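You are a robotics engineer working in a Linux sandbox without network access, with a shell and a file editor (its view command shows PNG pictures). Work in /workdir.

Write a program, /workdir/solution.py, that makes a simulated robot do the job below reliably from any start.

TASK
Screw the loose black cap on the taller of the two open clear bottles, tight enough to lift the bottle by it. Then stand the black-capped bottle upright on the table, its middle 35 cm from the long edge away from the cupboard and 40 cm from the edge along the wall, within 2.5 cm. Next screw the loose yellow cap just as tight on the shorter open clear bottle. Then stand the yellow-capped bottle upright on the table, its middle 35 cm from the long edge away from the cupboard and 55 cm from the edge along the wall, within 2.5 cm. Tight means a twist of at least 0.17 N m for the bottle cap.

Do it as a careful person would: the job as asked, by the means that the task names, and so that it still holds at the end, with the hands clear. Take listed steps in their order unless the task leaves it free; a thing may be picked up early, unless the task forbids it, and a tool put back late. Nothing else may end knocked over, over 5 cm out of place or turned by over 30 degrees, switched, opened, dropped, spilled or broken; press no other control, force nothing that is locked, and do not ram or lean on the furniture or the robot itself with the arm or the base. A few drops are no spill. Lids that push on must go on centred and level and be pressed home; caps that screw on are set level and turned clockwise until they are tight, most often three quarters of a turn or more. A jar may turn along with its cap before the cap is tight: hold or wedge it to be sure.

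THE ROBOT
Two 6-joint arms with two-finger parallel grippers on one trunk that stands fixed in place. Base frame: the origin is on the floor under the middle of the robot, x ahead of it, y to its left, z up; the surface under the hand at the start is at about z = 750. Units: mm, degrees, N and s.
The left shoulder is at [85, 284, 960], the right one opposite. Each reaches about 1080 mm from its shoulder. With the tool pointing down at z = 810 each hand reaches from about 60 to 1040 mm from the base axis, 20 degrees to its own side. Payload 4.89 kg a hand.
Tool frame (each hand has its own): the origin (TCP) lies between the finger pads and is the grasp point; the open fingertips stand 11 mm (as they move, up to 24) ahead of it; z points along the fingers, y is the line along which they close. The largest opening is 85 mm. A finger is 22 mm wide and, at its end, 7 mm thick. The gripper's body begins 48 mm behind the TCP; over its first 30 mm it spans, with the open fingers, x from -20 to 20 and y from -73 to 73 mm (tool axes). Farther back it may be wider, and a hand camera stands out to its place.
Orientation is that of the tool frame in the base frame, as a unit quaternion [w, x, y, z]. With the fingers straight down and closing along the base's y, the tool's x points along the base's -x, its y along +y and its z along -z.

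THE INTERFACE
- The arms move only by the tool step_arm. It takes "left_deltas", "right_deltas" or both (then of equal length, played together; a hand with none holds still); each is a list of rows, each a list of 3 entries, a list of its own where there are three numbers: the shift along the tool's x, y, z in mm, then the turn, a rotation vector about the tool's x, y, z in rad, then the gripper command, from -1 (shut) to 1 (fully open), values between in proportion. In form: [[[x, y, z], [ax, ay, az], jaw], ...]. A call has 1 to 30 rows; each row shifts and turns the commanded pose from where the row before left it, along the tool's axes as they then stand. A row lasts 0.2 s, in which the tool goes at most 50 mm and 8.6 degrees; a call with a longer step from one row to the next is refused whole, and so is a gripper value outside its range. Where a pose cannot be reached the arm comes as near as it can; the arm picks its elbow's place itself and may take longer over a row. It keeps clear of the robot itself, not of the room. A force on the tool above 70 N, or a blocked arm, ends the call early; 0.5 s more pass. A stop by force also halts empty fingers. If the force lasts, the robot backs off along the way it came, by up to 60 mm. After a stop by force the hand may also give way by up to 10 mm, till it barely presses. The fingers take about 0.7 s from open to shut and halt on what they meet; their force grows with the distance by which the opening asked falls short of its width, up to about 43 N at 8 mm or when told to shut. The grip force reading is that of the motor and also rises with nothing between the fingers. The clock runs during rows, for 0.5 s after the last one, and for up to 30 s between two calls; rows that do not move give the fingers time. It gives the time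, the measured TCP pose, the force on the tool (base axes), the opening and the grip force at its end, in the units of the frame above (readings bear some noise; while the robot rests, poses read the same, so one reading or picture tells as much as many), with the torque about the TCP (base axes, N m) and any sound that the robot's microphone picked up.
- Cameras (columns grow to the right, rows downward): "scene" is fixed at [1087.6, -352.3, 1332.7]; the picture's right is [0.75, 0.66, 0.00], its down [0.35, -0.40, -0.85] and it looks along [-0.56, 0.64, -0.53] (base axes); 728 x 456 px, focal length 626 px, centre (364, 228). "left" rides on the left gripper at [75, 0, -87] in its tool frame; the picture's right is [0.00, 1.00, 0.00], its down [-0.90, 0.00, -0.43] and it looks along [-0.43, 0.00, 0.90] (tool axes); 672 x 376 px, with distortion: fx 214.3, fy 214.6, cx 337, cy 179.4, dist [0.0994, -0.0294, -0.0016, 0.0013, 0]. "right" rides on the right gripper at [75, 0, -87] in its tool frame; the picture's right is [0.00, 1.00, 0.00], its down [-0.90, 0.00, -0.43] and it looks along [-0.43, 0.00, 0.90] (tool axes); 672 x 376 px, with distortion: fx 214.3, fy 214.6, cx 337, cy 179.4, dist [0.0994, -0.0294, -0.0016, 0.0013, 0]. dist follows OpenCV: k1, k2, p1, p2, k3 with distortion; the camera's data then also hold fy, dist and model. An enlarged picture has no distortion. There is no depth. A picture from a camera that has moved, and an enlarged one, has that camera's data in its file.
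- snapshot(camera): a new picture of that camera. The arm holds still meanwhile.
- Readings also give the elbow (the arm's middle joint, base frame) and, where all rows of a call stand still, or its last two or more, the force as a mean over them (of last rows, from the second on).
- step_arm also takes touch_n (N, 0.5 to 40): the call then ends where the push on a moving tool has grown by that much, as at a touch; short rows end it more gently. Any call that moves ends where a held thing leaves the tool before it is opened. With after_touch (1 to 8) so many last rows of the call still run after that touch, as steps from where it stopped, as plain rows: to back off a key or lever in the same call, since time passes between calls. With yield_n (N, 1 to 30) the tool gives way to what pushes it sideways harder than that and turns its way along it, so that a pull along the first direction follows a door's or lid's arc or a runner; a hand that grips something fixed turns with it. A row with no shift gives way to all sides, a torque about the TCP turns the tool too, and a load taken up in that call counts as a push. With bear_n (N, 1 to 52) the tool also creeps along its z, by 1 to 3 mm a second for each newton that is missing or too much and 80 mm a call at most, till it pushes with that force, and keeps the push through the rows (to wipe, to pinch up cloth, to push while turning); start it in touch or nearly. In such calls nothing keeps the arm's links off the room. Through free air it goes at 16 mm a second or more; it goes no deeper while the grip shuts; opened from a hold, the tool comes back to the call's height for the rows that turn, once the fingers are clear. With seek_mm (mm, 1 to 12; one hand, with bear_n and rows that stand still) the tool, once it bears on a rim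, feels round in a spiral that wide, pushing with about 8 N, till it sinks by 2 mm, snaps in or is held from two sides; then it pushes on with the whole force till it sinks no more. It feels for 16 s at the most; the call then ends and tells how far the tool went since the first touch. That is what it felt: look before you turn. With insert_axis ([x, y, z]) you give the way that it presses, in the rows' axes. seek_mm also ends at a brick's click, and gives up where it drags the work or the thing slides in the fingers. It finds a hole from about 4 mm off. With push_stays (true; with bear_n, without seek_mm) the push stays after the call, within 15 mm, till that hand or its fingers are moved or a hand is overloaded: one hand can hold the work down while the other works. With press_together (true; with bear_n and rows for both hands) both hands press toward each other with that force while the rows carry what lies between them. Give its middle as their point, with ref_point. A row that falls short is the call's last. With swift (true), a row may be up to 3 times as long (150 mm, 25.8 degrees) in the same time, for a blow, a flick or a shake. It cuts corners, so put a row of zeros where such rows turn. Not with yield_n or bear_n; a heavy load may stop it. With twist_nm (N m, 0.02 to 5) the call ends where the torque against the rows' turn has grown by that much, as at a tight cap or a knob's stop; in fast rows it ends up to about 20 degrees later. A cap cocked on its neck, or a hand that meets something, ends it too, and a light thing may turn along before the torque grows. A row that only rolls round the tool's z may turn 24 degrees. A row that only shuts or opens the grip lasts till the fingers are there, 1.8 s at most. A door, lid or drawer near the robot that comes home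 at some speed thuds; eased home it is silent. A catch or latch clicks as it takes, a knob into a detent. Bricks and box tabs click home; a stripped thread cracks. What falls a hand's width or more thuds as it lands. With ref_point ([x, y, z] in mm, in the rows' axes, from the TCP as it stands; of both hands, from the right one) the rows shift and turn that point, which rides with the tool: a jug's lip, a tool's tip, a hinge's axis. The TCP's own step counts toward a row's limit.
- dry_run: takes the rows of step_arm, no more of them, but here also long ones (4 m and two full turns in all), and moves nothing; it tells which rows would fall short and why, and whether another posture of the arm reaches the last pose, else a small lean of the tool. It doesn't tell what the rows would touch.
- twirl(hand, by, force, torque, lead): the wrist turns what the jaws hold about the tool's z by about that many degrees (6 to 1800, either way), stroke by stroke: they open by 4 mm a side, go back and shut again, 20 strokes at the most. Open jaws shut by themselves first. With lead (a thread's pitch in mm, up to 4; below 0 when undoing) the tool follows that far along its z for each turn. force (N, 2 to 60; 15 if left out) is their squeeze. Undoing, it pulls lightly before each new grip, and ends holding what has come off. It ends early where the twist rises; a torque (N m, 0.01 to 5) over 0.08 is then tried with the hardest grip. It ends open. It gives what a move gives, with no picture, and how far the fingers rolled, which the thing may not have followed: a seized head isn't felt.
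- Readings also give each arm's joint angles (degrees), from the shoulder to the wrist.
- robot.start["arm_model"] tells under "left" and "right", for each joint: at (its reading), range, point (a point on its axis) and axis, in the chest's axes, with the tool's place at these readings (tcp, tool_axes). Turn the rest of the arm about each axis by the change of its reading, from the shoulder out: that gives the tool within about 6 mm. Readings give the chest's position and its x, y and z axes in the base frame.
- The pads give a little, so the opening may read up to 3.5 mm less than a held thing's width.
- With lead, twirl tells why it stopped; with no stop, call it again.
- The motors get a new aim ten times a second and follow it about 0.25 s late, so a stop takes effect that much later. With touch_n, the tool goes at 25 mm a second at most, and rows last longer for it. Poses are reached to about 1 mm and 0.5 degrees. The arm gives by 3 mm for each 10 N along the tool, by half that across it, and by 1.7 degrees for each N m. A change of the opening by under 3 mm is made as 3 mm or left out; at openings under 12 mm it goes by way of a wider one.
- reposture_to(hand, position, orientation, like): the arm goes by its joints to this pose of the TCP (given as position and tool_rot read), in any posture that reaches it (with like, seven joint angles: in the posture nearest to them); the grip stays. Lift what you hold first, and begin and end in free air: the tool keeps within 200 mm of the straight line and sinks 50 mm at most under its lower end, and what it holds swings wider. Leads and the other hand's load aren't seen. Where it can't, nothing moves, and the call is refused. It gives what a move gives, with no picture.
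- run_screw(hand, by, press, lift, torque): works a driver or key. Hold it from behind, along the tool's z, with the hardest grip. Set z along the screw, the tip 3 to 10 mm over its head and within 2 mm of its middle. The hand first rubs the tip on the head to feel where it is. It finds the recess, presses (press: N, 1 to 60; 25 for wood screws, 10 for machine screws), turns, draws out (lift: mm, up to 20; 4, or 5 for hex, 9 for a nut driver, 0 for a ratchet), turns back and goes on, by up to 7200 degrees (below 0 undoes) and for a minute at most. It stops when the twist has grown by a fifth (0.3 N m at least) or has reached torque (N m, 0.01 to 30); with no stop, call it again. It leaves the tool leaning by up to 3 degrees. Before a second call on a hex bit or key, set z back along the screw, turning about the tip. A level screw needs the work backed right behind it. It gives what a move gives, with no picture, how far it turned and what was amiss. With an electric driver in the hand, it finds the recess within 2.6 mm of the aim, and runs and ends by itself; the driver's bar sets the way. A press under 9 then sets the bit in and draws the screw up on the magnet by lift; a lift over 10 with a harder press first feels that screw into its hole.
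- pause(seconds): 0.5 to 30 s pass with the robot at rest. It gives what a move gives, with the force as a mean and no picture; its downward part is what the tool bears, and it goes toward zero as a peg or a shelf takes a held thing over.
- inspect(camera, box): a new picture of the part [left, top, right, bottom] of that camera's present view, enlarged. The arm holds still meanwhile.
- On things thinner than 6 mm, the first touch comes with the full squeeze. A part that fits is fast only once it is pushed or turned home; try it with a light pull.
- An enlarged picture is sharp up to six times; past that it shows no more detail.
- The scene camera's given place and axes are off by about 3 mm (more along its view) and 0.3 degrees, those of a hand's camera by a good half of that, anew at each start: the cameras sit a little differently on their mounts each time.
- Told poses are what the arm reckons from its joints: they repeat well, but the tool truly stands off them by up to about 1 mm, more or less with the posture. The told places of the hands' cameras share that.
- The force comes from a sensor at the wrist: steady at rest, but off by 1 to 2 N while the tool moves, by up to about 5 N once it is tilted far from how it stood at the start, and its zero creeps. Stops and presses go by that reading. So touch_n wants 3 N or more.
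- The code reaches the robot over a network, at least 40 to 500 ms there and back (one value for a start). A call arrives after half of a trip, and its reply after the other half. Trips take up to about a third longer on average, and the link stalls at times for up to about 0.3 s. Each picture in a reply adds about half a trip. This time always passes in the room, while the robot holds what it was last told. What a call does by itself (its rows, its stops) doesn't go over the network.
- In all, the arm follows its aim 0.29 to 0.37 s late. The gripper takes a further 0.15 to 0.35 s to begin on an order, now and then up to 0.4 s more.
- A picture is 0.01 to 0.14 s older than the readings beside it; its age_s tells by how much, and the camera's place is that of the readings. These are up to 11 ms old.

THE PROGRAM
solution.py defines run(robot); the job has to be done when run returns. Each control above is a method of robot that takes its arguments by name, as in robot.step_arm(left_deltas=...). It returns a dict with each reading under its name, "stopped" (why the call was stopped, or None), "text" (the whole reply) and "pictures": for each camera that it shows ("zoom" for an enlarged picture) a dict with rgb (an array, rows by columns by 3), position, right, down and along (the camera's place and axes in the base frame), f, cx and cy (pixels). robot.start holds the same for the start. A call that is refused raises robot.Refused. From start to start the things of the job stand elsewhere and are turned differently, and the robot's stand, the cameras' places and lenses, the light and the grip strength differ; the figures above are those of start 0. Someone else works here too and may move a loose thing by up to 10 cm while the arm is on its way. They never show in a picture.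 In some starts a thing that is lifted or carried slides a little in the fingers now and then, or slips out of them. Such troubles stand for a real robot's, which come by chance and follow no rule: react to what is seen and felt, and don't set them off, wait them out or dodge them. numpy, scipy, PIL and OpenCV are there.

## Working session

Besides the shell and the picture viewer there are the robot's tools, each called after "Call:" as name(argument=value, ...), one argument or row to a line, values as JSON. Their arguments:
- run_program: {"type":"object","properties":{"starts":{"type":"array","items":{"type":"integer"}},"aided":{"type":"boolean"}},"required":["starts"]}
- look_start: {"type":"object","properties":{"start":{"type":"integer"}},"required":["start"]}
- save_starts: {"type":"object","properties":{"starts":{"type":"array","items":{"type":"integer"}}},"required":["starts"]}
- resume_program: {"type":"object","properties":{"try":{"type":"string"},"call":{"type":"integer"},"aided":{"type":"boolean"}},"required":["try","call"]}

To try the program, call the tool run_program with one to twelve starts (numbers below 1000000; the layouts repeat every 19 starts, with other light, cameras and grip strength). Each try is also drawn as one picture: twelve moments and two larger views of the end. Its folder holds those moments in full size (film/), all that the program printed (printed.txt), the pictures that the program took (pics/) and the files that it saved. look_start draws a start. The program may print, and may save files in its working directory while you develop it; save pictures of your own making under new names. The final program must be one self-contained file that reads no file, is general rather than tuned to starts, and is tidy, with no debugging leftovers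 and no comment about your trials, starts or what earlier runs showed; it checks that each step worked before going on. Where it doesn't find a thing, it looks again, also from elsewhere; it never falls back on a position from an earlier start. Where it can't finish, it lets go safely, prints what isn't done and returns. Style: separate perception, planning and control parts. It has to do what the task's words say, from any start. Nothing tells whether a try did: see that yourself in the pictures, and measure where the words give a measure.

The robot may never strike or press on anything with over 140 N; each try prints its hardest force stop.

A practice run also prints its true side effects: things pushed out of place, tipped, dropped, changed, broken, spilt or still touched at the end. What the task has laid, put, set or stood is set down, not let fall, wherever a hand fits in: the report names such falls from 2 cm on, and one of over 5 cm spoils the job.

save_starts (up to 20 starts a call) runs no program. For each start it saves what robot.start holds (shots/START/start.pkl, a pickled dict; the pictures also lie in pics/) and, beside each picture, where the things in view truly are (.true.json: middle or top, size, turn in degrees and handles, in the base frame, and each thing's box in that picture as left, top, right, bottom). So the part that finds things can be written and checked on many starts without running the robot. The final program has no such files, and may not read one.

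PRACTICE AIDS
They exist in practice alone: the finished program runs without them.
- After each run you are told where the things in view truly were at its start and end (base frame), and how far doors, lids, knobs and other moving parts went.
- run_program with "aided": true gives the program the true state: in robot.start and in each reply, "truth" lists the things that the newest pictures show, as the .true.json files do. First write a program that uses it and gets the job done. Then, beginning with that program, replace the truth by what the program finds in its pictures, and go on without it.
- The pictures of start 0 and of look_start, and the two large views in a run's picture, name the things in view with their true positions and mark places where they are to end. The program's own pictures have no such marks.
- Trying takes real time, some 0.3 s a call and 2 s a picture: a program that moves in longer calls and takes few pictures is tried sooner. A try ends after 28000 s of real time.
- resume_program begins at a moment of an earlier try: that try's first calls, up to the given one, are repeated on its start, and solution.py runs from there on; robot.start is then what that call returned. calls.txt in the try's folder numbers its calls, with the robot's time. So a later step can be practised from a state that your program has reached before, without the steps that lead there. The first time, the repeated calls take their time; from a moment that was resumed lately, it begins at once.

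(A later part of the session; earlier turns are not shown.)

```bash
cd /workdir && ls && cat mk.sh && wc -l src/*.py solution.py && ls runs | tail -5
```

```text
__pycache__
dev
mk.sh
pics
runs
shots
solution.py
src
start0
#!/bin/sh
cd /workdir; cat src/*.py > solution.py; [ -n "$1" ] && cat "$@" >> solution.py; python3 -m py_compile solution.py && wc -l solution.py
    79 src/00_head.py
   345 src/05_match.py
   177 src/10_table.py
   338 src/20_plan.py
   166 src/30_ctrl.py
   400 src/40_job.py
  1505 solution.py
  3010 total
016_start135
016_start136
016_start137
016_start138
016_start139
```

```bash
cd /workdir && cat src/40_job.py
```

```text
ATTEMPTS = 35
MOST_KNOCKS = 3
PLACE_TOLERANCE = 14.0
SLIDE_TOLERANCE = 4.5       # a cap that sits this far off in the fingers still finds the neck
SNUG_TWIST = 0.15           # ends the free run of a cap
TIGHT_TWIST = 0.33
LEAST_TURN, MOST_TURN = 200.0, 900.0
PARKING = (np.array([540.0, -280.0, 980.0]), side_axes(50, 32))
LOOKOUTS = [(np.array(position, float), top_axes(heading, lean)) for position, heading, lean in (
    ((600, 330, 1130), -15, 15), ((760, 0, 1130), 0, 10),
    ((660, 380, 1060), -45, 20), ((600, 20, 1060), 20, 20),
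    ((800, 280, 1100), 0, 0), ((700, -40, 1080), 50, 15))]


class Job:
    """Does the steps in their order; before each, and after a setback, it looks anew and goes on from what it sees."""

    def __init__(self, robot):
        link, self.planner = Link(robot), Planner(robot.start)
        self.top = Hand(link, "left", self.planner.top, 0.0)
        self.holder = Hand(link, "right", self.planner.holder, 220.0)
        hands = self.top, self.holder
        self.top_camera = Camera(link, "left", hands, self.top)
        self.holder_camera = Camera(link, "right", hands, self.holder)
        self.scene_camera = Camera(link, "scene", hands)
        self.bottles = bottles_of_the_job()
        self.layout = Layout(None, self.bottles)
        self.holder_turned = False
        self.load = None

    def run(self):
        """Gives the steps that are not done."""
        knocks = 0
        for attempt in range(ATTEMPTS):
            try:
                self.clear_hands()
                self.survey(attempt)
                if all(bottle.placed for bottle in self.bottles):
                    return []
                self.calibrate(attempt)
                self.next_step()
            except Setback as setback:
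                print(f"Looking again: {setback}.")
                knocks += isinstance(setback, Knock)
            if knocks >= MOST_KNOCKS:
                break
        with suppress(Setback):
            self.clear_hands()
        return ([f"screwing on the {bottle.cap.name}" for bottle in self.bottles if not bottle.tight]
                + [f"standing the {bottle.name} at its place" for bottle in self.bottles if not bottle.placed])

    def next_step(self):
        fallen = [bottle for bottle in self.bottles if not bottle.upright]
        bottle = next(bottle for bottle in self.bottles if not bottle.placed)
        if fallen:
            self.right(fallen[0])
        elif not bottle.tight:
            self.screw_on(bottle)
        else:
            self.stand(bottle)

    # Looking

    def survey(self, attempt):
        """Looks over the table with all cameras, each time from other places."""
        layout, first = self.layout, 2 * attempt % len(LOOKOUTS)
        self.top.move(*LOOKOUTS[first])
        self.park_holder()
        cameras = self.top_camera, self.holder_camera, self.scene_camera
        if layout.table is None:
            layout.table = find_table([view for camera in cameras for view in (camera.first, camera.whole())])
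        if layout.table is None:
            raise Setback("the table's edges were not found")
        outlooks = [camera.outlook(layout.table) for camera in cameras]
        self.top.move(*LOOKOUTS[first + 1])
        Survey(outlooks + [self.top_camera.outlook(layout.table)], layout).renew()
        for bottle in self.bottles:
            bottle.placed = (bottle.tight and bottle.present and bottle.upright
                             and apart(bottle.xy, layout.table.place(bottle.place)) < PLACE_TOLERANCE)
        for bottle in self.bottles:
            if not bottle.present:
                raise Setback(f"the {bottle.name} was not found")

    def calibrate(self, attempt):
        """Finds, at the outset, how the left camera sits on its mount, by looking at a cap from several sides."""
        caps, views = self.layout.things(but=self.bottles), []
        if self.top_camera.correction.any() or not caps or attempt > 4:
            return
        cap = caps[-1 - attempt % len(caps)]
        for heading, beyond in (-80, 0), (0, -60), (0, 90), (80, 0):
            self.travel(on_table(cap.xy, 165) + beyond * direction(heading), top_axes(heading))
            views.append(self.top_camera.view_of(cap, 20))
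        correction = camera_correction(views, cap.xy)
        if correction is None:
            raise Setback(f"the {cap.name} was not seen at one place from all sides")
        self.top_camera.correction = correction

    def see(self, thing, views, reach=13.0):
        """Renews a thing's pose from close views, and gives its place."""
        if not (views and thing.find(views, reach)):
            thing.doubted.append(thing.xy)
            raise Setback(f"the {thing.name} is not where it was seen")
        return thing.xy

    def look_at(self, thing, camera=None):
        return self.see(thing, [(camera or self.top_camera).view_of(thing, 18)])

    def examine(self, thing):
        """Finds how a thing stands; one that lies or isn't plain to see is looked at from all sides."""
        views, reach = [], 20.0 + 0.27 * thing.length
        for pose in self.planner.lookouts(self.room(), thing.xy, self.top.width):
            self.travel(*pose)
            views.append(self.top_camera.view_of(thing, reach + 4))
            if not thing.lying and thing.find(views, reach) and not thing.lying:
                return
        self.see(thing, views, reach)

    def see_neck(self, bottle, heading):
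        """The middle of a held bottle's rim, from two sides."""
        views = []
        for part in (-0.5, 0.5):
            self.travel(on_table(bottle.xy, bottle.length + 65), top_axes(heading + part * STROKE))
            views.append(self.top_camera.view_of(bottle, 6))
        return on_table(self.see(bottle, views, 8.0), bottle.length)

    def check_held_cap(self):
        """Makes sure that the cap still sits in the fingers about as it was taken."""
        top = self.top
        foot = top.position + CAP_DEPTH * top.axes[:, 2]
        view = self.top_camera.close_up(foot + CAP_HEIGHT / 2 * UP + 22 * BALL)
        fit, offset = find_held_cap(view, foot, top.axes)
        if not top.holds(CAP_RADIUS) or fit < HELD_CAP_SEEN or abs(offset) > SLIDE_TOLERANCE:
            raise Setback("the cap has slid in the fingers")

    # Getting about

    def room(self, *but):
        return Room.of(self.layout, but, self.holder.spheres())

    def travel(self, position, axes, lowest=TRAVEL_HEIGHT, clearance=CLEARANCE):
        """Takes the left hand up, across and down to a pose."""
        top = self.top
        height = self.planner.crossing_height(self.room(), top.width, top.pose, (position, axes), lowest, clearance)
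        top.rise_to(height)
        top.move(raised(position, height), axes)
        if height > position[2] + 0.5:
            top.move(position, axes, stride=25)

    def park_holder(self):
        if self.holder_turned:
            self.holder.move(*PARKING)
        else:
            self.holder.reposture(*PARKING, SIDE_POSTURE)
            self.holder_turned = True

    def clear_hands(self):
        """Lets go with both hands and takes them away from the things."""
        top, holder = self.top, self.holder
        if self.layout.clutter is None:
            return
        if top.shut or top.position[2] < TRAVEL_HEIGHT + 20:
            self.let_go()
        top.set_opening(46)
        self.travel(*LOOKOUTS[0])
        if holder.shut:
            holder.release(8, 24)
            holder.shift(-HOLD_BACK * direction(heading_of(holder.axes[:, 2])), stride=12)
        holder.rise_to(TABLE_Z + 200)
        self.park_holder()

    # Taking and putting

    def pick(self, thing, grip, radius, lift):
        """Takes a thing where it is this thick, looking twice on the way down, and lifts it."""
        top, axis = self.top, thing.axis
        top.open_to(grip.opening)
        self.travel(*grip.pose(thing.xy, HOVER))
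        top.move(*grip.pose(self.look_at(thing), 20 + radius), stride=25)
        self.look_at(thing)
        if abs(thing.axis @ axis) < 0.95:
            raise Setback(f"the {thing.name} has turned")
        if top.feel(*grip.pose(thing.xy)):
            raise Setback(f"the fingers met the {thing.name} too early")
        top.grasp(radius, thing.name)
        self.load, thing.present = thing, False
        top.shift(lift * UP, stride=lift / 3.5)

    def let_go(self, lowest=TABLE_Z + 20):
        """Lowers what the left hand holds until it stands, opens the fingers and takes them up."""
        top = self.top
        if self.load:
            self.load.xy, self.load.present = top.position[:2], True
            self.load = None
            if top.width > NECK_RADIUS:
                top.feel(np.r_[top.position[:2], lowest], top.axes, force=3.5, stride=2)
        if top.shut:
            top.release(8, 14)
        top.shift(50 * UP, stride=12)

    def set_down(self, position):
        """Leaves the held thing where it is due to stand with the hand at this position."""
        self.let_go(lowest=position[2] - 6)

    def carry(self, bottle, target):
        """Lifts a bottle by its top and stands it at a spot."""
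        plan = target is not None and self.planner.carry(self.layout, bottle, target)
        if not plan:
            raise Setback(f"no free way was found for the {bottle.name}")
        grip, path = plan
        self.pick(bottle, grip, bottle.handle[0], CARRY_LIFT)
        for xy in path[1:]:
            self.top.move(*grip.pose(xy, CARRY_LIFT), stride=14)
        self.set_down(grip.pose(target)[0])
        bottle.xy = target
        if apart(self.look_at(bottle), target) > 7:
            raise Setback(f"the {bottle.name} stands off its spot")

    def clear_spot(self, xy, reach, but):
        """Takes the job's other things away from a place; tells whether there were any."""
        near = [thing for thing in self.layout.things([but]) if apart(thing.xy, xy) < reach]
        for thing in near:
            if thing in self.bottles and thing.upright:
                self.carry(thing, self.planner.spot_aside(self.layout, thing, xy))
            else:
                self.examine(thing)
                self.tip(thing, self.planner.righting(self.room(thing), thing, shunned=[xy]))
        return bool(near)

    def stand(self, bottle):
        goal = self.layout.table.place(bottle.place)
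        self.clear_spot(goal, 60, but=bottle)
        self.carry(bottle, goal)
        print(f"The {bottle.name} stands at its place.")

    def right(self, thing):
        """Sees to it that a cap or a fallen bottle stands upright, a cap where it can be taken."""
        for _ in range(6):
            self.examine(thing)
            room = self.room(thing)
            if thing.upright and (thing in self.bottles or self.planner.cap_grip(room, thing)):
                return
            plan = self.planner.righting(room, thing)
            if plan or not self.clear_spot(thing.xy, ASIDE - 10, but=thing):
                self.tip(thing, plan)
        raise Setback(f"the {thing.name} does not stand upright")

    def tip(self, thing, plan):
        """Carries out a plan that puts a thing at a roomy spot and nearer to upright."""
        if plan is None:
            raise Setback(f"the {thing.name} is out of reach")
        grip, (position, axes), moved = plan
        lift = thing.length / 2 + 10
        self.pick(thing, grip, thing.radius, lift)
        self.travel(position + lift * UP, axes, TABLE_Z, CLEARANCE + thing.length / 2)
        self.top.move(position + 10 * UP, axes, stride=10)
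        self.set_down(position)
        thing.xy, thing.axis = moved.xy, moved.axis

    # Screwing a cap on

    def screw_on(self, bottle):
        if not bottle.capped:
            if not bottle.cap.present:
                raise Setback(f"the {bottle.cap.name} was not found")
            self.right(bottle.cap)
            bottle.turned = 0.0
        heading = self.ready_bottle(bottle)
        self.take_hold(bottle, heading)
        rim, axes = self.see_neck(bottle, heading), top_axes(heading + STROKE / 2)
        seat = rim + (CAP_DEPTH - SEAT_DEPTH) * UP
        if bottle.capped:
            self.reach_round_cap(seat, axes)
        else:
            self.seat_cap(bottle, rim, axes)
        if not self.turn_tight(bottle, seat, axes):
            self.unscrew(bottle, seat, heading)
            self.put_back(bottle.cap)
            raise Setback(f"the {bottle.cap.name} did not run true on its thread")
        bottle.tight = True
        print(f"The {bottle.cap.name} is tight.")

    def ready_bottle(self, bottle):
        """Moves a bottle if it can't be capped where it is, or if that keeps failing; gives the heading to hold it."""
        bottle.misses += 1
        heading = self.planner.hold(self.layout, bottle, bottle.xy)
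        if heading is None or bottle.misses > 3:
            bottle.misses = 1
            self.carry(bottle, self.planner.spot_to_cap(self.layout, bottle))
            heading = self.planner.hold(self.layout, bottle, bottle.xy)
        if heading is None:
            raise Setback(f"there is no room to hold the {bottle.name}")
        return heading

    def take_hold(self, bottle, heading):
        """Holds a bottle from the side with the right hand."""
        holder, grip, back = self.holder, grip_from_side(bottle, heading), -HOLD_BACK * direction(heading)[:2]
        self.travel(*LOOKOUTS[0])
        holder.set_opening(grip.opening)
        holder.move(*grip.pose(bottle.xy + back, HOLD_RISE))
        before = self.look_at(bottle, self.holder_camera) + back
        holder.move(*grip.pose(before, 20), stride=25)
        holder.move(*grip.pose(before), stride=8)
        if holder.feel(*grip.pose(self.look_at(bottle, self.holder_camera)), force=6, stride=5):
            holder.move(*grip.pose(before), stride=8)
            raise Setback(f"the right hand met something at the {bottle.name}")
        holder.grasp(bottle.radius, bottle.name)

    def seat_cap(self, bottle, rim, axes):
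        """Fetches a cap, low over the table, and sets it level on the neck; puts it back if that fails."""
        top, cap, on_rim = self.top, bottle.cap, rim + CAP_DEPTH * UP
        grip = self.planner.cap_grip(self.room(cap), cap)
        if grip is None:
            raise Setback(f"there is no room to take the {cap.name}")
        try:
            self.pick(cap, grip, CAP_RADIUS, CARRY_LIFT)
            top.move(*self.planner.low_stretch(self.room(), top.width, top.pose, (on_rim, axes)), stride=30)
            self.travel(on_rim + 24 * UP, axes, lowest=TABLE_Z)
            top.move(on_rim + 7 * UP, axes, stride=10)
            self.check_held_cap()
            top.feel(on_rim - (SEAT_DEPTH + 6) * UP, axes, stride=2)
            if on_rim[2] - top.position[2] < SEAT_DEPTH - SLIDE_TOLERANCE:
                top.play([STILL] * 3, bear_n=6, seek_mm=5)
            if not top.holds(CAP_RADIUS) or abs(on_rim[2] - top.position[2] - SEAT_DEPTH) > SLIDE_TOLERANCE:
                raise Setback("the cap did not sink onto the neck")
        except Setback:
            if top.holds(CAP_RADIUS):
                self.put_back(cap)
            elif self.load:
                bottle.misses = 0
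            raise
        self.load, bottle.capped = None, True

    def put_back(self, cap):
        """Sets the held cap down near where it came from."""
        self.top.shift(20 * UP, stride=6)
        place = self.planner.tipping_place(self.room(), cap.xy)
        if place is None:
            raise Setback(f"there is no room for the {cap.name}")
        position, axes = grip_from_above(place[1], 0).pose(place[0])
        self.travel(position + CARRY_LIFT * UP, axes, lowest=TABLE_Z)
        self.set_down(position)

    def reach_round_cap(self, seat, axes):
        """Brings the open fingers down beside a cap that sits on its neck."""
        self.top.set_opening(2 * CAP_RADIUS + 22)
        self.top.move(seat + 25 * UP, axes, stride=12)
        if self.top.feel(seat, axes):
            raise Setback("the fingers met the cap too early")

    def regrip(self, seat, axes):
        self.top.open_to(2 * CAP_RADIUS + 9)
        self.top.move(seat, axes)
        self.top.grasp(CAP_RADIUS, "cap")

    def turn_tight(self, bottle, seat, axes):
        """Turns a seated cap clockwise until it is tight; tells whether it got so after a likely turn."""
        top, snug = self.top, False
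        while bottle.turned < MOST_TURN:
            self.regrip(seat, axes)
            if not self.holder.holds(bottle.radius):
                raise Setback(f"the {bottle.name} is no longer held")
            start, zero = heading_of(top.axes[:, 1]), top.twist()
            tight = snug and self.press_home(zero)
            snug = not snug and self.run_down(zero)
            bottle.turned += wrapped(start - heading_of(top.axes[:, 1]))
            if tight:
                return bottle.turned > LEAST_TURN
        return False

    def run_down(self, zero):
        """One quick stroke; tells whether the cap began to resist."""
        step = UP * (THREAD_PITCH * 4 / 360 + 0.03), UP * np.radians(4)
        stopped = self.top.play([step] * int(STROKE / 4), twist_nm=SNUG_TWIST)
        return bool(stopped) or self.top.twist() - zero > 0.1

    def press_home(self, zero):
        """One slow stroke, with the twist read at rest; tells whether the cap got tight."""
        twists = []
        for _ in range(int(STROKE / 2)):
            self.top.play([(0 * UP, UP * np.radians(1.2))])
            twists.append(self.top.twist() - zero)
            if twists[-1] > TIGHT_TWIST:
                return True
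        return np.median(twists[-8:]) > 0.22

    def unscrew(self, bottle, seat, heading):
        """Turns a cap back until its thread is free, and keeps hold of it."""
        step = -UP * THREAD_PITCH * 4 / 360, -UP * np.radians(4)
        for _ in range(int(min(bottle.turned, 400) / STROKE) + 2):
            self.regrip(seat, top_axes(heading - STROKE / 2))
            self.top.play([step] * int(STROKE / 4))
        bottle.turned = 0.0
        if self.top.feel(self.top.position + 14 * UP, self.top.axes, force=8):
            raise Setback(f"the {bottle.cap.name} does not come off")
        self.load, bottle.capped = bottle.cap, False


def run(robot):
    undone = Job(robot).run()
    print("Not done: " + "; ".join(undone) + "." if undone else "The job is done.")
```

```bash
cd /workdir && cat src/00_head.py src/05_match.py
```

```text
"""Screws the black and the yellow cap on two clear bottles and stands them at their places.

The right hand holds a bottle from the side. The left hand works from above: it carries the
bottles, fetches the caps, turns them, and rights what has fallen over. Units: mm, degrees, N, N m.
"""
from contextlib import suppress
from dataclasses import dataclass, field, replace
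from itertools import product, takewhile

import cv2
import numpy as np
from scipy import ndimage
from scipy.spatial import cKDTree
from scipy.spatial.transform import Rotation

TABLE_Z = 750.0
EDGE_ROUNDING = 3.0         # the flat top ends this far short of the table's edges
WORK_AREA = ((10, 500), (130, 870))     # where the left hand reaches, from the long and the wall's edge
UP = np.array([0.0, 0.0, 1.0])

CAP_RADIUS = 12.0
CAP_HEIGHT = 16.0
NECK_RADIUS = 9.5
NECK_HEIGHT = 15.0
THREAD_PITCH = 3.2
SEAT_DEPTH = 9.5            # a cap sinks this far over the neck before its thread bears
CAP_OVER_RIM = 4.0          # top of a tight cap over the bottle's rim


class Setback(Exception):
    """A step did not work out; the job looks at the table again and plans anew."""


class Knock(Setback):
    """An arm met something where the air was taken to be free."""


def direction(heading):
    """The level unit vector with this heading."""
    angle = np.radians(heading)
    return np.stack([np.cos(angle), np.sin(angle), np.zeros_like(angle)], axis=-1)


def heading_of(vector):
    return float(np.degrees(np.arctan2(vector[1], vector[0])))


def wrapped(angle):
    return (angle + 180.0) % 360.0 - 180.0


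def on_table(xy, height=0.0):
    """The point or points at this height over the table."""
    return np.insert(np.asarray(xy, float)[..., :2], 2, TABLE_Z + height, axis=-1)


def raised(position, height):
    """The position, at least at this height."""
    return np.r_[position[:2], max(position[2], height)]


def apart(a, b):
    """Level distance between two points."""
    return float(np.hypot(a[0] - b[0], a[1] - b[1]))


def top_axes(heading, lean=0.0):
    """Tool axes with the fingers down, leaning toward the heading; the camera is behind."""
    ahead = direction(heading)
    z = ahead * np.sin(np.radians(lean)) - UP * np.cos(np.radians(lean))
    y = np.cross(UP, ahead)
    return np.column_stack([np.cross(y, z), y, z])


def side_axes(heading, dip):
    """Tool axes with the fingers toward the heading, dipping; the camera is on top."""
    return top_axes(heading + 180.0, dip - 90.0)


# --------------------------------------------------------------------------------------
# Perception
# --------------------------------------------------------------------------------------

CAP_SEEN = 0.5              # least agreement of a picture with a cap's contours
CAP_GLIMPSED = 0.42         # of a far picture with those of an upright cap, however the cap lies
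HELD_CAP_SEEN = 0.35        # with those of a cap between the fingers
BOTTLE_SEEN = 0.24          # with those of a clear bottle
BOTTLE_GLIMPSED = 0.30      # and of a far picture with those of an upright one
HOLLOW_CONTRAST = 0.2       # a cap's open end is darker within than at its rim by this much (log)
GRID_PITCH = 2.5
BALL = Rotation.create_group("I").apply([0.36, 0.48, 0.8])      # points all over a unit sphere


class View:
    """A picture without distortion, with its camera; `blockers` are spheres that hide parts of it."""

    def __init__(self, picture, correction=np.zeros(3), blockers=()):
        self.axes = np.array([picture["right"], picture["down"], picture["along"]], float).T
        self.position = np.array(picture["position"], float) + self.axes @ correction
        self.focal = np.array([picture["f"], picture.get("fy", picture["f"])], float)
        self.centre = np.array([picture["cx"], picture["cy"]], float) - 0.5
        self.rgb = np.asarray(picture["rgb"], np.float32)
        if "dist" in picture:
            matrix = np.array([[self.focal[0], 0, self.centre[0]], [0, self.focal[1], self.centre[1]], [0, 0, 1]])
            self.rgb = cv2.undistort(self.rgb, matrix, np.array(picture["dist"], float))
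        self.logs = np.log(self.rgb + 12)
        self.fields = {}
        self.clear = np.ones(self.rgb.shape[:2], np.float32)
        for *centre, radius in blockers:
            if (centre - self.position) @ self.axes[:, 2] > radius + 5:
                outline = self.project(centre + radius * BALL).clip(-9999, 9999).astype(np.int32)
                cv2.fillConvexPoly(self.clear, cv2.convexHull(outline), 0)

    def project(self, points):
        """Pixel columns and rows; far outside the picture for points behind the camera."""
        local = (points - self.position.astype(points.dtype)) @ self.axes.astype(points.dtype)
        depth = np.maximum(local[..., 2:], 1e-3)
        return local[..., :2] / depth * self.focal.astype(points.dtype) + self.centre.astype(points.dtype)

    def shows(self, points):
        return self.sample(self.clear, points) > 0.99

    def sample(self, image, points):
        """Values of an image at an array of points; 0 outside the picture."""
        pixels = self.project(points).clip(-9, 9999).astype(np.float32).reshape(-1, 2)
        rows = np.resize(pixels, (len(pixels) // 1000 + 1, 1000, 2))
        values = cv2.remap(image, rows, None, cv2.INTER_LINEAR).reshape(-1, *image.shape[2:])
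        return values[:len(pixels)].reshape(points.shape[:-1] + image.shape[2:])

    def pixels_per_mm(self, point):
        return self.focal[0] / max((point - self.position) @ self.axes[:, 2], 50.0)

    def glint(self, points):
        """How much fine, bright detail there is round each point, against the median; 0 where it is hidden."""
        scale = self.pixels_per_mm(np.median(points.reshape(-1, 3), axis=0))
        window = np.ones((2 * int(2 * scale) + 3,) * 2, np.uint8)
        detail = cv2.morphologyEx(cv2.GaussianBlur(self.logs[..., 2], None, 0.8), cv2.MORPH_TOPHAT, window)
        glint = np.sqrt(self.sample(cv2.GaussianBlur(detail ** 2, None, 4 * scale), points))
        shown = self.shows(points)
        return shown * glint / (np.median(glint[shown]) + 1e-6 if shown.any() else 1.0)

    def field(self, kind, blur):
        """Where thin "lines" or "edges" run, as vectors of twice the normal's angle.

        Their length is near 1 on a contour, whatever its contrast, and near 0 in the grain. Clear plastic
        draws bright lines, and dark ones only before glare, so these count half.
        A third channel tells where the picture is not blocked.
        """
        if (kind, blur) not in self.fields:
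            smooth = cv2.GaussianBlur(self.logs, None, blur)
            if kind == "lines":
                pale = smooth @ np.float32([0.15, 0.35, 0.5])
                xx, yy, xy = (cv2.Sobel(pale, -1, *order, ksize=3) / 4 for order in ((2, 0), (0, 2), (1, 1)))
                vectors = np.dstack([yy - xx, -2 * xy]) * np.where(xx + yy < 0, 1, -0.5)[..., None]
                strength = np.linalg.norm(vectors, axis=2)
            else:
                tinted = np.dstack([smooth, 2 * (smooth[..., 0] - smooth[..., 2])])
                x, y = (cv2.Sobel(tinted, -1, *order, ksize=3) / 8 for order in ((1, 0), (0, 1)))
                vectors = np.dstack([(x * x - y * y).sum(2), (2 * x * y).sum(2)])
                strength = np.sqrt(np.linalg.norm(vectors, axis=2))
                vectors /= strength[..., None] + 1e-9
            grain = np.percentile(strength[strength > 0], 50)
            crest = cv2.dilate(strength, np.ones((2 * int(1.5 * blur + 0.5) + 1,) * 2, np.uint8))
            vectors /= np.hypot(crest, 3 * grain)[..., None]
            self.fields[kind, blur] = np.dstack([vectors, self.clear]).astype(np.float32)
        return self.fields[kind, blur]


def ring(radius, height, count=24):
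    """A circle round the axis, as a function of the camera's distance from the axis and height."""
    angles = (np.arange(count, dtype=np.float32) + 0.5) * 2 * np.pi / count

    def contour(away, up):
        cos, sin = np.cos(angles) + 0 * away, np.sin(angles) + 0 * away
        points = radius * cos, radius * sin, height + 0 * cos
        normals = cos * (up - height), sin * (up - height), radius - away * cos
        return points, normals, np.ones_like(cos)
    return contour


def flanks(radii, heights):
    """The two outlines of a round body with this profile."""
    slope = np.tile(np.gradient(radii, heights), 2).astype(np.float32)
    radius, height = np.tile(radii, 2).astype(np.float32), np.tile(heights, 2).astype(np.float32)
    side = np.repeat(np.float32([-1, 1]), len(radii))

    def contour(away, up):
        cos = (radius + slope * (up - height)) / away
        sin = side * np.sqrt(np.maximum(1 - cos ** 2, 0))
        return (radius * cos, radius * sin, height + 0 * cos), (cos, sin, -slope + 0 * cos), np.abs(cos) < 1
    return contour


def end_outline(radius, height, facing):
    """The part of a solid cylinder's end (facing +1 or -1 along the axis) that outlines it."""
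    circle = ring(radius, height)

    def contour(away, up):
        points, normals, _ = circle(away, up)
        return points, normals, (away * points[0] > radius ** 2) != (facing * (up - height) > 0)
    return contour


def cap_shape(height=0.0):
    """Contours of a cap with its open end at this height: (kind of field, contour) pairs."""
    return [("edges", end_outline(CAP_RADIUS, height + 0.2, -1)),
            ("edges", end_outline(CAP_RADIUS - 0.3, height + CAP_HEIGHT - 0.3, 1)),
            ("edges", flanks(np.full(4, CAP_RADIUS), height + np.linspace(2, CAP_HEIGHT - 2, 4)))]


def bottle_shape(radius, height, capped):
    wall, shoulder, bend = radius - 0.5, height - 21 - 0.3 * radius, np.radians([15, 28, 40, 52])
    heights = np.linspace(5, shoulder, int(shoulder / 5))
    body = [("lines", ring(radius - 2.3, 0.6, 32)),
            ("lines", flanks(np.full(len(heights), wall), heights)),
            ("lines", flanks(NECK_RADIUS + (wall - NECK_RADIUS) * np.cos(bend),
                             shoulder + (height - 17 - shoulder) * np.sin(bend)))]
    if capped:
        return body + cap_shape(height + CAP_OVER_RIM - CAP_HEIGHT)
    return body + [("lines", ring(NECK_RADIUS - 0.9, height, 20))]


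def agreement(view, shape, feet, axes=UP, grain=0.5):
    """How well the picture shows a round shape at each pose, from about 0 to 1.

    A pose is the foot of the shape's axis and its direction. Contours finer than `grain` (mm) blur.
    """
    feet = np.atleast_2d(feet).astype(np.float32)
    axes = np.broadcast_to(axes, feet.shape).astype(np.float32)
    blur = max(0.9, round(2 * grain * view.pixels_per_mm(np.median(feet, axis=0))) / 2)
    scores = []
    for first in range(0, len(feet), 4000):
        foot, axis = feet[first:first + 4000], axes[first:first + 4000]
        sight = view.position.astype(np.float32) - foot
        up = (sight * axis).sum(1, keepdims=True)
        toward = sight - up * axis + 1e-3
        away = np.linalg.norm(toward, axis=1, keepdims=True)
        frame = np.stack([toward / away, np.cross(axis, toward / away), axis], axis=1)
        total = shown = whole = 0
        for kind, contour in shape:
            points, normals, used = contour(away, up)
            points = foot[:, None] + np.stack(points, -1) @ frame
            seen = view.sample(view.field(kind, blur), points)
            visible = used * (seen[..., 2] > 0.99)
            x, y = np.moveaxis(np.stack(normals, -1) @ (frame @ view.axes[:, :2].astype(np.float32)), -1, 0)
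            fit = (seen[..., 0] * (x * x - y * y) + seen[..., 1] * 2 * x * y) / (x * x + y * y + 1e-9)
            total, shown, whole = total + (fit * visible).sum(1), shown + visible.sum(1), whole + used.sum(1)
        scores.append(total / np.maximum(shown, 0.7 * whole))
    return np.concatenate(scores)


def lattice(reaches, counts):
    """All combinations of evenly spread offsets, one row each."""
    spans = [np.linspace(-reach, reach, count) for reach, count in zip(reaches, counts)]
    return np.stack(np.meshgrid(*spans, indexing="ij"), -1).reshape(-1, len(spans))


def climb(score, start, steps, rounds=4):
    """Maximises a function of rows of parameters on ever finer lattices; gives the value and the row."""
    best, steps = np.array(start, float), np.array(steps, float)
    for _ in range(rounds):
        trials = best + lattice(2 * steps, [5] * len(steps))
        scores = score(trials)
        best, steps = trials[scores.argmax()], steps / 2
    return float(scores.max()), best


def find_standing(views, shape, guess, reach):
    """How well an upright shape fits the views near a guess, at best, and where."""
    def score(xys, grain=0.5):
        return np.mean([agreement(view, shape, on_table(xys), grain=grain) for view in views], axis=0)

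    trials = guess + lattice([reach] * 2, [int(2 * reach / 1.2) + 1] * 2)
    return climb(score, trials[score(trials, 1.0).argmax()], [0.6, 0.6])


def find_lying(views, thing, reach):
    """How well a thing on its side fits the views near its last place, at best, where and along which axis."""
    def score(poses, grain=0.5):
        axes = direction(poses[:, 2])
        feet = on_table(poses, thing.radius) - thing.length / 2 * axes
        return np.mean([agreement(view, thing.shape, feet, axes, grain) for view in views], axis=0)

    trials = np.r_[thing.xy, 0] + lattice([reach, reach, 177.5], [int(reach / 1.5) + 1] * 2 + [72])
    climbs = [climb(score, trial, [0.8, 0.8, 1.5]) for trial in trials[np.argsort(-score(trials, 1.0))[:8]]]
    fit, pose = max(climbs, key=lambda found: found[0])
    return fit, pose[:2], direction(pose[2])


def hollowness(views, middle, outward):
    """Above 0 if the end of a cap that faces this way is open, below if it is shut, 0 if it isn't seen."""
    end, spokes = middle + CAP_HEIGHT / 2 * outward, np.cross(BALL, outward)
    spokes /= np.linalg.norm(spokes, axis=1, keepdims=True)
    contrasts = []
    for view in views:
        if (view.position - end) @ outward > 0.25 * np.linalg.norm(view.position - end):
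            rim, within = (view.sample(view.logs, end + part * CAP_RADIUS * spokes) for part in (0.92, 0.65))
            contrasts.append(np.median((rim - within)[:, 1]) - HOLLOW_CONTRAST)
    return np.mean(contrasts) if contrasts else 0.0


def find_held_cap(view, foot, tool):
    """How well a cap between the fingers fits the view, and how far off a foot along the tool's x it seems."""
    shifts = lattice([6.0, 1.2], [121, 9])
    scores = agreement(view, cap_shape(), foot + shifts @ tool[:, :2].T, -tool[:, 2])
    return float(scores.max()), float(shifts[scores.argmax(), 0])


def camera_correction(views, guess):
    """How far a hand's camera stands off its told place, from differently turned views of a standing cap.

    Gives None if the views don't agree on one cap at one place.
    """
    equations, places = [], []
    for view in views:
        fit, xy = find_standing([view], cap_shape(), guess, 14.0)
        if fit < CAP_SEEN:
            return None
        sight = on_table(xy, CAP_HEIGHT / 2) - view.position
        onto_table = np.column_stack([np.eye(2), -sight[:2] / sight[2]])
        equations.append(np.hstack([np.eye(2), -onto_table @ view.axes]))
        places.append(xy)
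    equations, places = np.vstack(equations), np.concatenate(places)
    prior = 0.05 * np.eye(5)[2:]
    solution = np.linalg.lstsq(np.vstack([equations, prior]), np.r_[places, 0, 0, 0], rcond=None)[0]
    return solution[2:] if np.abs(equations @ solution - places).max() < 0.8 else None


@dataclass(eq=False)
class Thing:
    """A round thing: where it was last, its axis from foot to top, and whether it is on the table there."""
    name: str
    radius: float
    length: float
    xy: np.ndarray = None
    axis: np.ndarray = field(default_factory=UP.copy)
    present: bool = False
    doubted: list = field(default_factory=list)     # places where a close look did not find it

    @property
    def upright(self):
        return self.axis[2] > 0.5

    @property
    def lying(self):
        return abs(self.axis[2]) < 0.5

    @property
    def middle(self):
        return on_table(self.xy, self.radius if self.lying else self.length / 2)

    def columns(self):
        """Upright columns that enclose it, as rows of x, y, radius, height."""
        if not self.lying:
            return [(*self.xy, self.radius, self.length)]
        spine = self.xy + np.linspace(-0.4, 0.4, 5)[:, None] * self.length * self.axis[:2]
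        return [(*xy, self.radius, 2 * self.radius) for xy in spine]

    def take_best(self, views, reach, or_lying):
        """Takes the pose near the last one that fits the views best; tells whether it fits well."""
        poses = [(*find_standing(views, self.shape, self.xy, reach), UP)]
        if or_lying:
            poses.append(find_lying(views, self, reach))
        fit, xy, axis = max(poses, key=lambda pose: pose[0])
        if fit > self.least_fit:
            self.xy, self.axis = xy, axis
            self.doubted = [place for place in self.doubted if apart(place, xy) > 20]
        return fit > self.least_fit


@dataclass(eq=False)
class Cap(Thing):
    """A cap; its foot is its open end."""
    shade: str = ""
    least_fit = CAP_SEEN
    shape = cap_shape()

    def find(self, views, reach):
        found = self.take_best(views, reach, or_lying=True)
        if found and hollowness(views, self.middle, self.axis) > hollowness(views, self.middle, -self.axis):
            self.axis = -self.axis
        return found


@dataclass(eq=False)
class Bottle(Thing):
    """A bottle with its cap, its place (from the long edge, from the wall's edge) and how far its job is."""
    hold_height: float = 0.0
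    cap: Cap = None
    place: tuple = ()
    capped: bool = False
    turned: float = 0.0
    tight: bool = False
    placed: bool = False
    misses: int = 0         # tries to cap it where it stands
    least_fit = BOTTLE_SEEN

    @property
    def shape(self):
        return bottle_shape(self.radius, self.length, self.capped)

    @property
    def handle(self):
        """The radius and the height at which it is lifted: by its tight cap, its bare neck or else its body."""
        if self.tight:
            return CAP_RADIUS, self.length + CAP_OVER_RIM - 11.0
        return (self.radius, self.length - 38.0) if self.capped else (NECK_RADIUS, self.length - 11.0)

    def columns(self):
        if self.lying:
            return super().columns()
        return [(*self.xy, self.radius, self.length - NECK_HEIGHT), (*self.xy, CAP_RADIUS, self.length + CAP_OVER_RIM)]

    def find(self, views, reach):
        return self.take_best(views, reach, or_lying=self.lying)


def bottles_of_the_job():
    return [Bottle("taller bottle", 20.0, 105.5, hold_height=42.0, place=(350.0, 400.0),
                   cap=Cap("black cap", CAP_RADIUS, CAP_HEIGHT, shade="dark")),
            Bottle("shorter bottle", 14.5, 70.0, hold_height=28.0, place=(350.0, 550.0),
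                   cap=Cap("yellow cap", CAP_RADIUS, CAP_HEIGHT, shade="yellow"))]
```

```bash
cd /workdir && cat src/10_table.py src/30_ctrl.py
```

```text
@dataclass
class Table:
    """The corner of the robot's edge and the wall's edge, and the heading across the table."""
    corner: np.ndarray
    heading: float

    def place(self, distances):
        """The points at these distances from the long edge and from the wall's edge."""
        return self.corner + np.dot(distances, [direction(self.heading)[:2], direction(self.heading - 90)[:2]])

    def distances(self, points):
        """How far these points are from the long edge and from the wall's edge."""
        return (points[..., :2] - self.corner) @ direction(self.heading - np.array([0, 90]))[:, :2].T

    def grid(self, across, along, pitch):
        """Points on the table between two pairs of distances, as a 2-D array."""
        spans = np.arange(across[0], across[1] + 1, pitch), np.arange(along[0], along[1] + 1, pitch)
        return on_table(self.place(np.stack(np.meshgrid(*spans, indexing="ij"), -1)))

    def spots(self, pitch, nearest):
        """A grid over the part of the table where both hands work, by the summed distance to some points."""
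        spots = self.grid((90, 400), (200, 800), pitch).reshape(-1, 3)[:, :2]
        return sorted(spots, key=lambda spot: sum(apart(spot, xy) for xy in nearest))


def edge_contrast(views, lines, span):
    """How sharply the table's warm colour ends at each line (inward heading, distance from the base)."""
    inward = direction(lines[:, :1])
    points = TABLE_Z * UP + inward * lines[:, 1, None, None] + np.cross(UP, inward) * span[:, None]
    total, count = 0, len(span)
    for view in views:
        warmth = cv2.GaussianBlur(view.logs[..., 0] - view.logs[..., 2], None, 0.8)
        inside, outside = points + 4 * inward, points - 4 * inward
        shown = view.shows(inside) & view.shows(outside)
        step = np.tanh((view.sample(warmth, inside) - view.sample(warmth, outside)) / 0.3)
        total, count = total + (step * shown).sum(1), count + shown.sum(1)
    return total / count


def find_table(views):
    """The table, from its long edge before the robot and its edge along the wall, or None."""
    def long_edge(lines):
        return edge_contrast(views, lines, np.arange(-400.0, 520.0, 12.0))

    trials = lattice([12, 250], [49, 168]) + [0, 550]
    long_contrast, (heading, ahead) = climb(long_edge, trials[long_edge(trials).argmax()], [0.3, 1.5])
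    trials = lattice([0, 350], [1, 701]) + [heading - 90, -650]
    contrasts = edge_contrast(views, trials, ahead + np.arange(40.0, 520.0, 8.0))
    if min(long_contrast, contrasts.max()) < 0.17:
        return None
    top = Table(np.zeros(2), heading).place((ahead, trials[contrasts.argmax(), 1]))
    return Table(Table(top, heading).place((-EDGE_ROUNDING, -EDGE_ROUNDING)), heading)


@dataclass
class Layout:
    """What is on the table: the bottles with their caps, and points in all other things."""
    table: Table
    bottles: list
    clutter: cKDTree = None

    def things(self, but=()):
        """The bottles and the loose caps that are known to be on the table."""
        both = self.bottles + [bottle.cap for bottle in self.bottles]
        return [thing for thing in both if thing.present and thing not in but]


class Survey:
    """Finds the things of a layout in outlooks: lists of views from one place each, the whole picture first."""

    def __init__(self, outlooks, layout):
        self.outlooks, self.layout = outlooks, layout
        self.grid = layout.table.grid(*WORK_AREA, GRID_PITCH)
        self.tints = {view: self.tint(view) for views in outlooks for view in views}

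    def tint(self, view):
        """A picture's log colours, counted from the table's own."""
        logs, points = cv2.GaussianBlur(view.logs, None, 0.8), self.grid[::8, ::8]
        seen = view.sample(logs, points)[view.shows(points)]
        return logs - (np.median(seen, axis=0) if len(seen) else 0)

    def colour(self, centre):
        """Tells "yellow" from "dark" (black, or clear before the table) and from "other"."""
        points = centre + 5.0 * BALL
        seen = [view.sample(tint, points)[view.shows(points)] for view, tint in self.tints.items()]
        red, green, blue = np.median(np.vstack(seen + [np.zeros(3)]), axis=0)
        if green - blue > 0.45 and abs(red - green) < 0.35:
            return "yellow"
        grey = abs(green - (red + blue) / 2) < 0.2 and blue - red < 0.68
        return "dark" if grey and green < 0.7 else "other"

    def evidence(self, thing, feet):
        """The agreement with an upright thing at a grid of feet, from the three best outlooks."""
        maps = []
        for views in self.outlooks:
            scores = np.zeros(feet.shape[:2])
            for view in views:
                shown = view.shows(feet + thing.length / 2 * UP)
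                if shown.any():
                    scores[shown] = np.maximum(scores[shown], agreement(view, thing.shape, feet[shown], grain=1.0))
            maps.append(ndimage.gaussian_filter(ndimage.maximum_filter(scores, 5), 1.0))
        return np.sort(maps, axis=0)[-3:].mean(axis=0)

    def distances(self, xy):
        return np.linalg.norm(self.grid[..., :2] - xy, axis=-1)

    def free(self, margin):
        """Where the grid is this far from all things found so far."""
        columns = [column for thing in self.layout.things() for column in thing.columns()]
        return np.all([self.distances(column[:2]) > column[2] + margin for column in columns], axis=0)

    def settle(self, thing, scores, least, ranks, height, shades):
        """Puts a thing at the best ranked peak of the scores that has one of these shades at a height."""
        doubts = sum(self.distances(xy) < 20 for xy in thing.doubted)
        peaks = (scores == ndimage.maximum_filter(scores, 15)) & (scores > least + 0.08 * doubts)
        for foot in self.grid[peaks][np.argsort((0.3 * doubts - ranks)[peaks])]:
            if self.colour(foot + height * UP) in shades:
                thing.xy, thing.present = foot[:2], True
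                break

    def find_upright(self, thing, least, height, shades):
        scores = self.evidence(thing, self.grid) * self.free(thing.radius - 8)
        thing.axis = UP
        self.settle(thing, scores, least, scores, height, shades)

    def find_fallen(self, bottle):
        """Takes a patch of fine, bright detail near a bottle's last place for the bottle on its side."""
        middles = self.grid + bottle.radius * UP
        glints = [np.max([view.glint(middles) for view in views], axis=0) for views in self.outlooks]
        glint = np.clip(np.sort(glints, axis=0)[-2] - 1.5, 0, 1) * self.free(12)
        scores = ndimage.gaussian_filter(glint, 0.2 * bottle.length / GRID_PITCH, mode="constant")
        bottle.axis = direction(0.0)
        self.settle(bottle, scores, 0.3, scores - self.distances(bottle.xy) / 400, bottle.radius, ["dark"])

    def sees_cap_on(self, bottle):
        near = bottle.xy + lattice([10, 10], [9, 9]).reshape(9, 9, 2)
        return (self.evidence(bottle.cap, on_table(near, bottle.length - SEAT_DEPTH)).max() > CAP_SEEN
                and self.colour(on_table(bottle.xy, bottle.length - 3)) == bottle.cap.shade)

    def renew(self):
        """Looks for each bottle standing or else fallen, and for each cap on its neck or else on the table."""
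        bottles = self.layout.bottles
        for thing in self.layout.things():
            thing.present = False
        for bottle in bottles:
            self.find_upright(bottle, BOTTLE_GLIMPSED, bottle.length - 3, ["dark", bottle.cap.shade])
        for bottle in bottles:
            if not bottle.tight:
                bottle.capped = bottle.present and self.sees_cap_on(bottle)
            if not bottle.capped:
                self.find_upright(bottle.cap, CAP_GLIMPSED, CAP_HEIGHT / 2, [bottle.cap.shade])
        for bottle in bottles:
            if not bottle.present and bottle.xy is not None:
                self.find_fallen(bottle)
        self.layout.clutter = self.clutter()

    def clutter(self):
        """The points through which no picture sees the table, but for those in the things found."""
        table = self.layout.table
        points = table.grid((20, 620), (40, 1000), 10)[:, :, None] + np.arange(8, 150, 10)[:, None] * UP
        hidden = bare = 0
        for view in (views[0] for views in self.outlooks):
            red, green, blue = np.moveaxis(self.tints[view], -1, 0)
            strange = (green > 0.55) | (abs(red - green) > 0.3) | (abs(green - blue) > 0.35)
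            hit = view.sample(cv2.dilate(strange.astype(np.float32), np.ones((3, 3))), points) > 0.5
            sight = points - view.position
            behind = view.position + sight * (TABLE_Z - view.position[2]) / sight[..., 2:]
            telling = view.shows(points) & (table.distances(behind).min(-1) > 15)
            hidden, bare = hidden + (telling & hit), bare + (telling & ~hit)
        solid = (hidden >= 2) & (bare == 0)
        for thing in self.layout.things():
            solid &= np.linalg.norm(points[..., :2] - thing.xy, axis=-1) > (32 + 0.4 * thing.length * thing.lying)
        labels, _ = ndimage.label(solid, np.ones((3, 3, 3)))
        solid &= np.bincount(labels.ravel())[labels] >= 8
        return cKDTree(points[np.logical_or.accumulate(solid[..., ::-1], axis=2)[..., ::-1]])


# --------------------------------------------------------------------------------------
# Control
# --------------------------------------------------------------------------------------

STILL = (np.zeros(3), np.zeros(3))


class Link:
    """The robot's controls, with the newest readings."""

    def __init__(self, robot):
        self.robot = robot
        self.readings = robot.start

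    def act(self, control, **arguments):
        try:
            reply = getattr(self.robot, control)(**arguments)
        except self.robot.Refused as refusal:
            raise Setback(f"{control} was refused: {refusal}") from refusal
        self.readings = {**self.readings, **reply}
        return reply


class Hand:
    """Moves and readings of one hand, in the base frame; `middle` is the middle of its wrist's headings."""

    def __init__(self, link, side, arm, middle):
        self.link, self.side, self.arm, self.middle = link, side, arm, middle
        self.jaw = 1.0

    def reading(self, name):
        return np.array(self.link.readings[f"{self.side}_{name}"], float)

    @property
    def position(self):
        return self.reading("position")

    @property
    def axes(self):
        return Rotation.from_quat(np.roll(self.reading("tool_rot"), -1)).as_matrix()

    @property
    def pose(self):
        return self.position, self.axes

    @property
    def width(self):
        return float(self.reading("gripper_width"))

    def spheres(self):
        return np.vstack([hand_spheres(*self.pose, self.width), self.arm.links(self.reading("joint angles"))])

    @property
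    def shut(self):
        return self.jaw == -1

    def holds(self, radius):
        return self.shut and -4.0 < self.width - 2 * radius < 2.5

    def play(self, steps, **options):
        """Plays (shift, turn) steps; gives the reason if they were stopped early."""
        rows = [[[float(v) for v in shift], [float(v) for v in turn], self.jaw] for shift, turn in steps]
        for first in range(0, len(rows), 30):
            reply = self.link.act("step_arm", **{f"{self.side}_deltas": rows[first:first + 30]}, **options)
            if reply["stopped"]:
                return reply["stopped"]
        return None

    def steps_to(self, position, axes, stride):
        poses = poses_between(self.pose, (position, axes), stride, self.middle)
        return [(before.T @ (end - start), Rotation.from_matrix(before.T @ after).as_rotvec())
                for (start, before), (end, after) in zip(poses, poses[1:])]

    def move(self, position, axes, stride=40.0):
        """Goes straight to a pose through free air."""
        for _ in range(2):
            stop = self.play(self.steps_to(position, axes, stride))
            if stop:
                raise Setback("the held thing slipped out") if "left the tool" in stop else Knock(stop)
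            if np.linalg.norm(position - self.position) < 2.5:
                return
        raise Setback(f"the {self.side} hand did not get where it was sent")

    def shift(self, way, stride=40.0):
        self.move(self.position + way, self.axes, stride)

    def rise_to(self, height, stride=40.0):
        if self.position[2] < height - 3:
            self.move(raised(self.position, height), self.axes, stride)

    def feel(self, position, axes, force=4.0, stride=3.0):
        """Goes slowly toward a pose; tells whether something was touched on the way."""
        return bool(self.play(self.steps_to(position, axes, stride), touch_n=force))

    def reposture(self, position, axes, posture):
        """Goes by the joints to a pose, in the arm's posture nearest to this one."""
        orientation = np.roll(Rotation.from_matrix(axes).as_quat(), 1)
        self.link.act("reposture_to", hand=self.side, position=position.tolist(),
                      orientation=orientation.tolist(), like=self.arm.solve(position, axes, posture).tolist())

    def set_opening(self, opening):
        """The opening for the moves to come."""
        self.jaw = float(np.clip(opening / 42.5 - 1, -1, 1))

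    def open_to(self, opening):
        self.set_opening(opening)
        self.play([STILL])

    def release(self, *widenings):
        """Opens in stages, so that the thing is not flung."""
        for wider in widenings:
            self.open_to(self.width + wider)

    def grasp(self, radius, name):
        self.open_to(0.0)
        if not self.holds(radius):
            raise Setback(f"the {self.side} hand did not get the {name}: it shut to {self.width:.0f} mm")

    def twist(self):
        """The torque that works against a clockwise turn, at rest."""
        return float(np.mean([self.link.act("pause", seconds=0.5)[f"{self.side}_torque"][2] for _ in range(2)]))


class Camera:
    """Takes views; `carrier` is the hand that it rides on, if any."""

    def __init__(self, link, name, hands, carrier=None):
        self.link, self.name, self.hands, self.carrier = link, name, hands, carrier
        self.correction = np.zeros(3)
        self.first = self.developed(link.readings["pictures"][name])
        position, axes = self.frame()
        self.mount = axes.T @ (self.first.position - position), axes.T @ self.first.axes

    def frame(self):
        return self.carrier.pose if self.carrier else (np.zeros(3), np.eye(3))

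    def developed(self, picture):
        return View(picture, self.correction, np.vstack([hand.spheres() for hand in self.hands]))

    def whole(self):
        return self.developed(self.link.act("snapshot", camera=self.name)["pictures"][self.name])

    def close_up(self, points):
        """An enlarged view of the part of the picture that shows these points."""
        position, axes = self.frame()
        local = (points.reshape(-1, 3) - position - axes @ self.mount[0]) @ axes @ self.mount[1]
        size = np.array(self.first.rgb.shape[1::-1])
        pixels = (local[:, :2] / np.maximum(local[:, 2:], 1.0) * self.first.focal + self.first.centre).clip(0, size)
        extent = size * np.clip((np.ptp(pixels, axis=0) / size).max(), 1 / 6, 0.9)
        corner = ((pixels.min(0) + pixels.max(0) - extent) / 2).clip(0, size - extent)
        box = [int(value) for value in (*corner, *(corner + extent))]
        return self.developed(self.link.act("inspect", camera=self.name, box=box)["pictures"]["zoom"])

    def view_of(self, thing, margin):
        """An enlarged view of a thing and this much of the table round it, whichever way it lies."""
        radius, height = (thing.length / 2, 2 * thing.radius) if thing.lying else (thing.radius, thing.length)
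        rims = on_table(thing.xy) + (radius + margin) * BALL[:, None] * [1, 1, 0.2]
        return self.close_up(rims + np.array([[0], [height]]) * UP)

    def outlook(self, table):
        """The whole picture and enlarged views of the two halves of the work area."""
        across, (first, last) = WORK_AREA
        halves = (first, (first + last) / 2 + 30), ((first + last) / 2 - 30, last)
        return [self.whole()] + [self.close_up(table.grid(across, half, 40) + 40 * UP) for half in halves]
```

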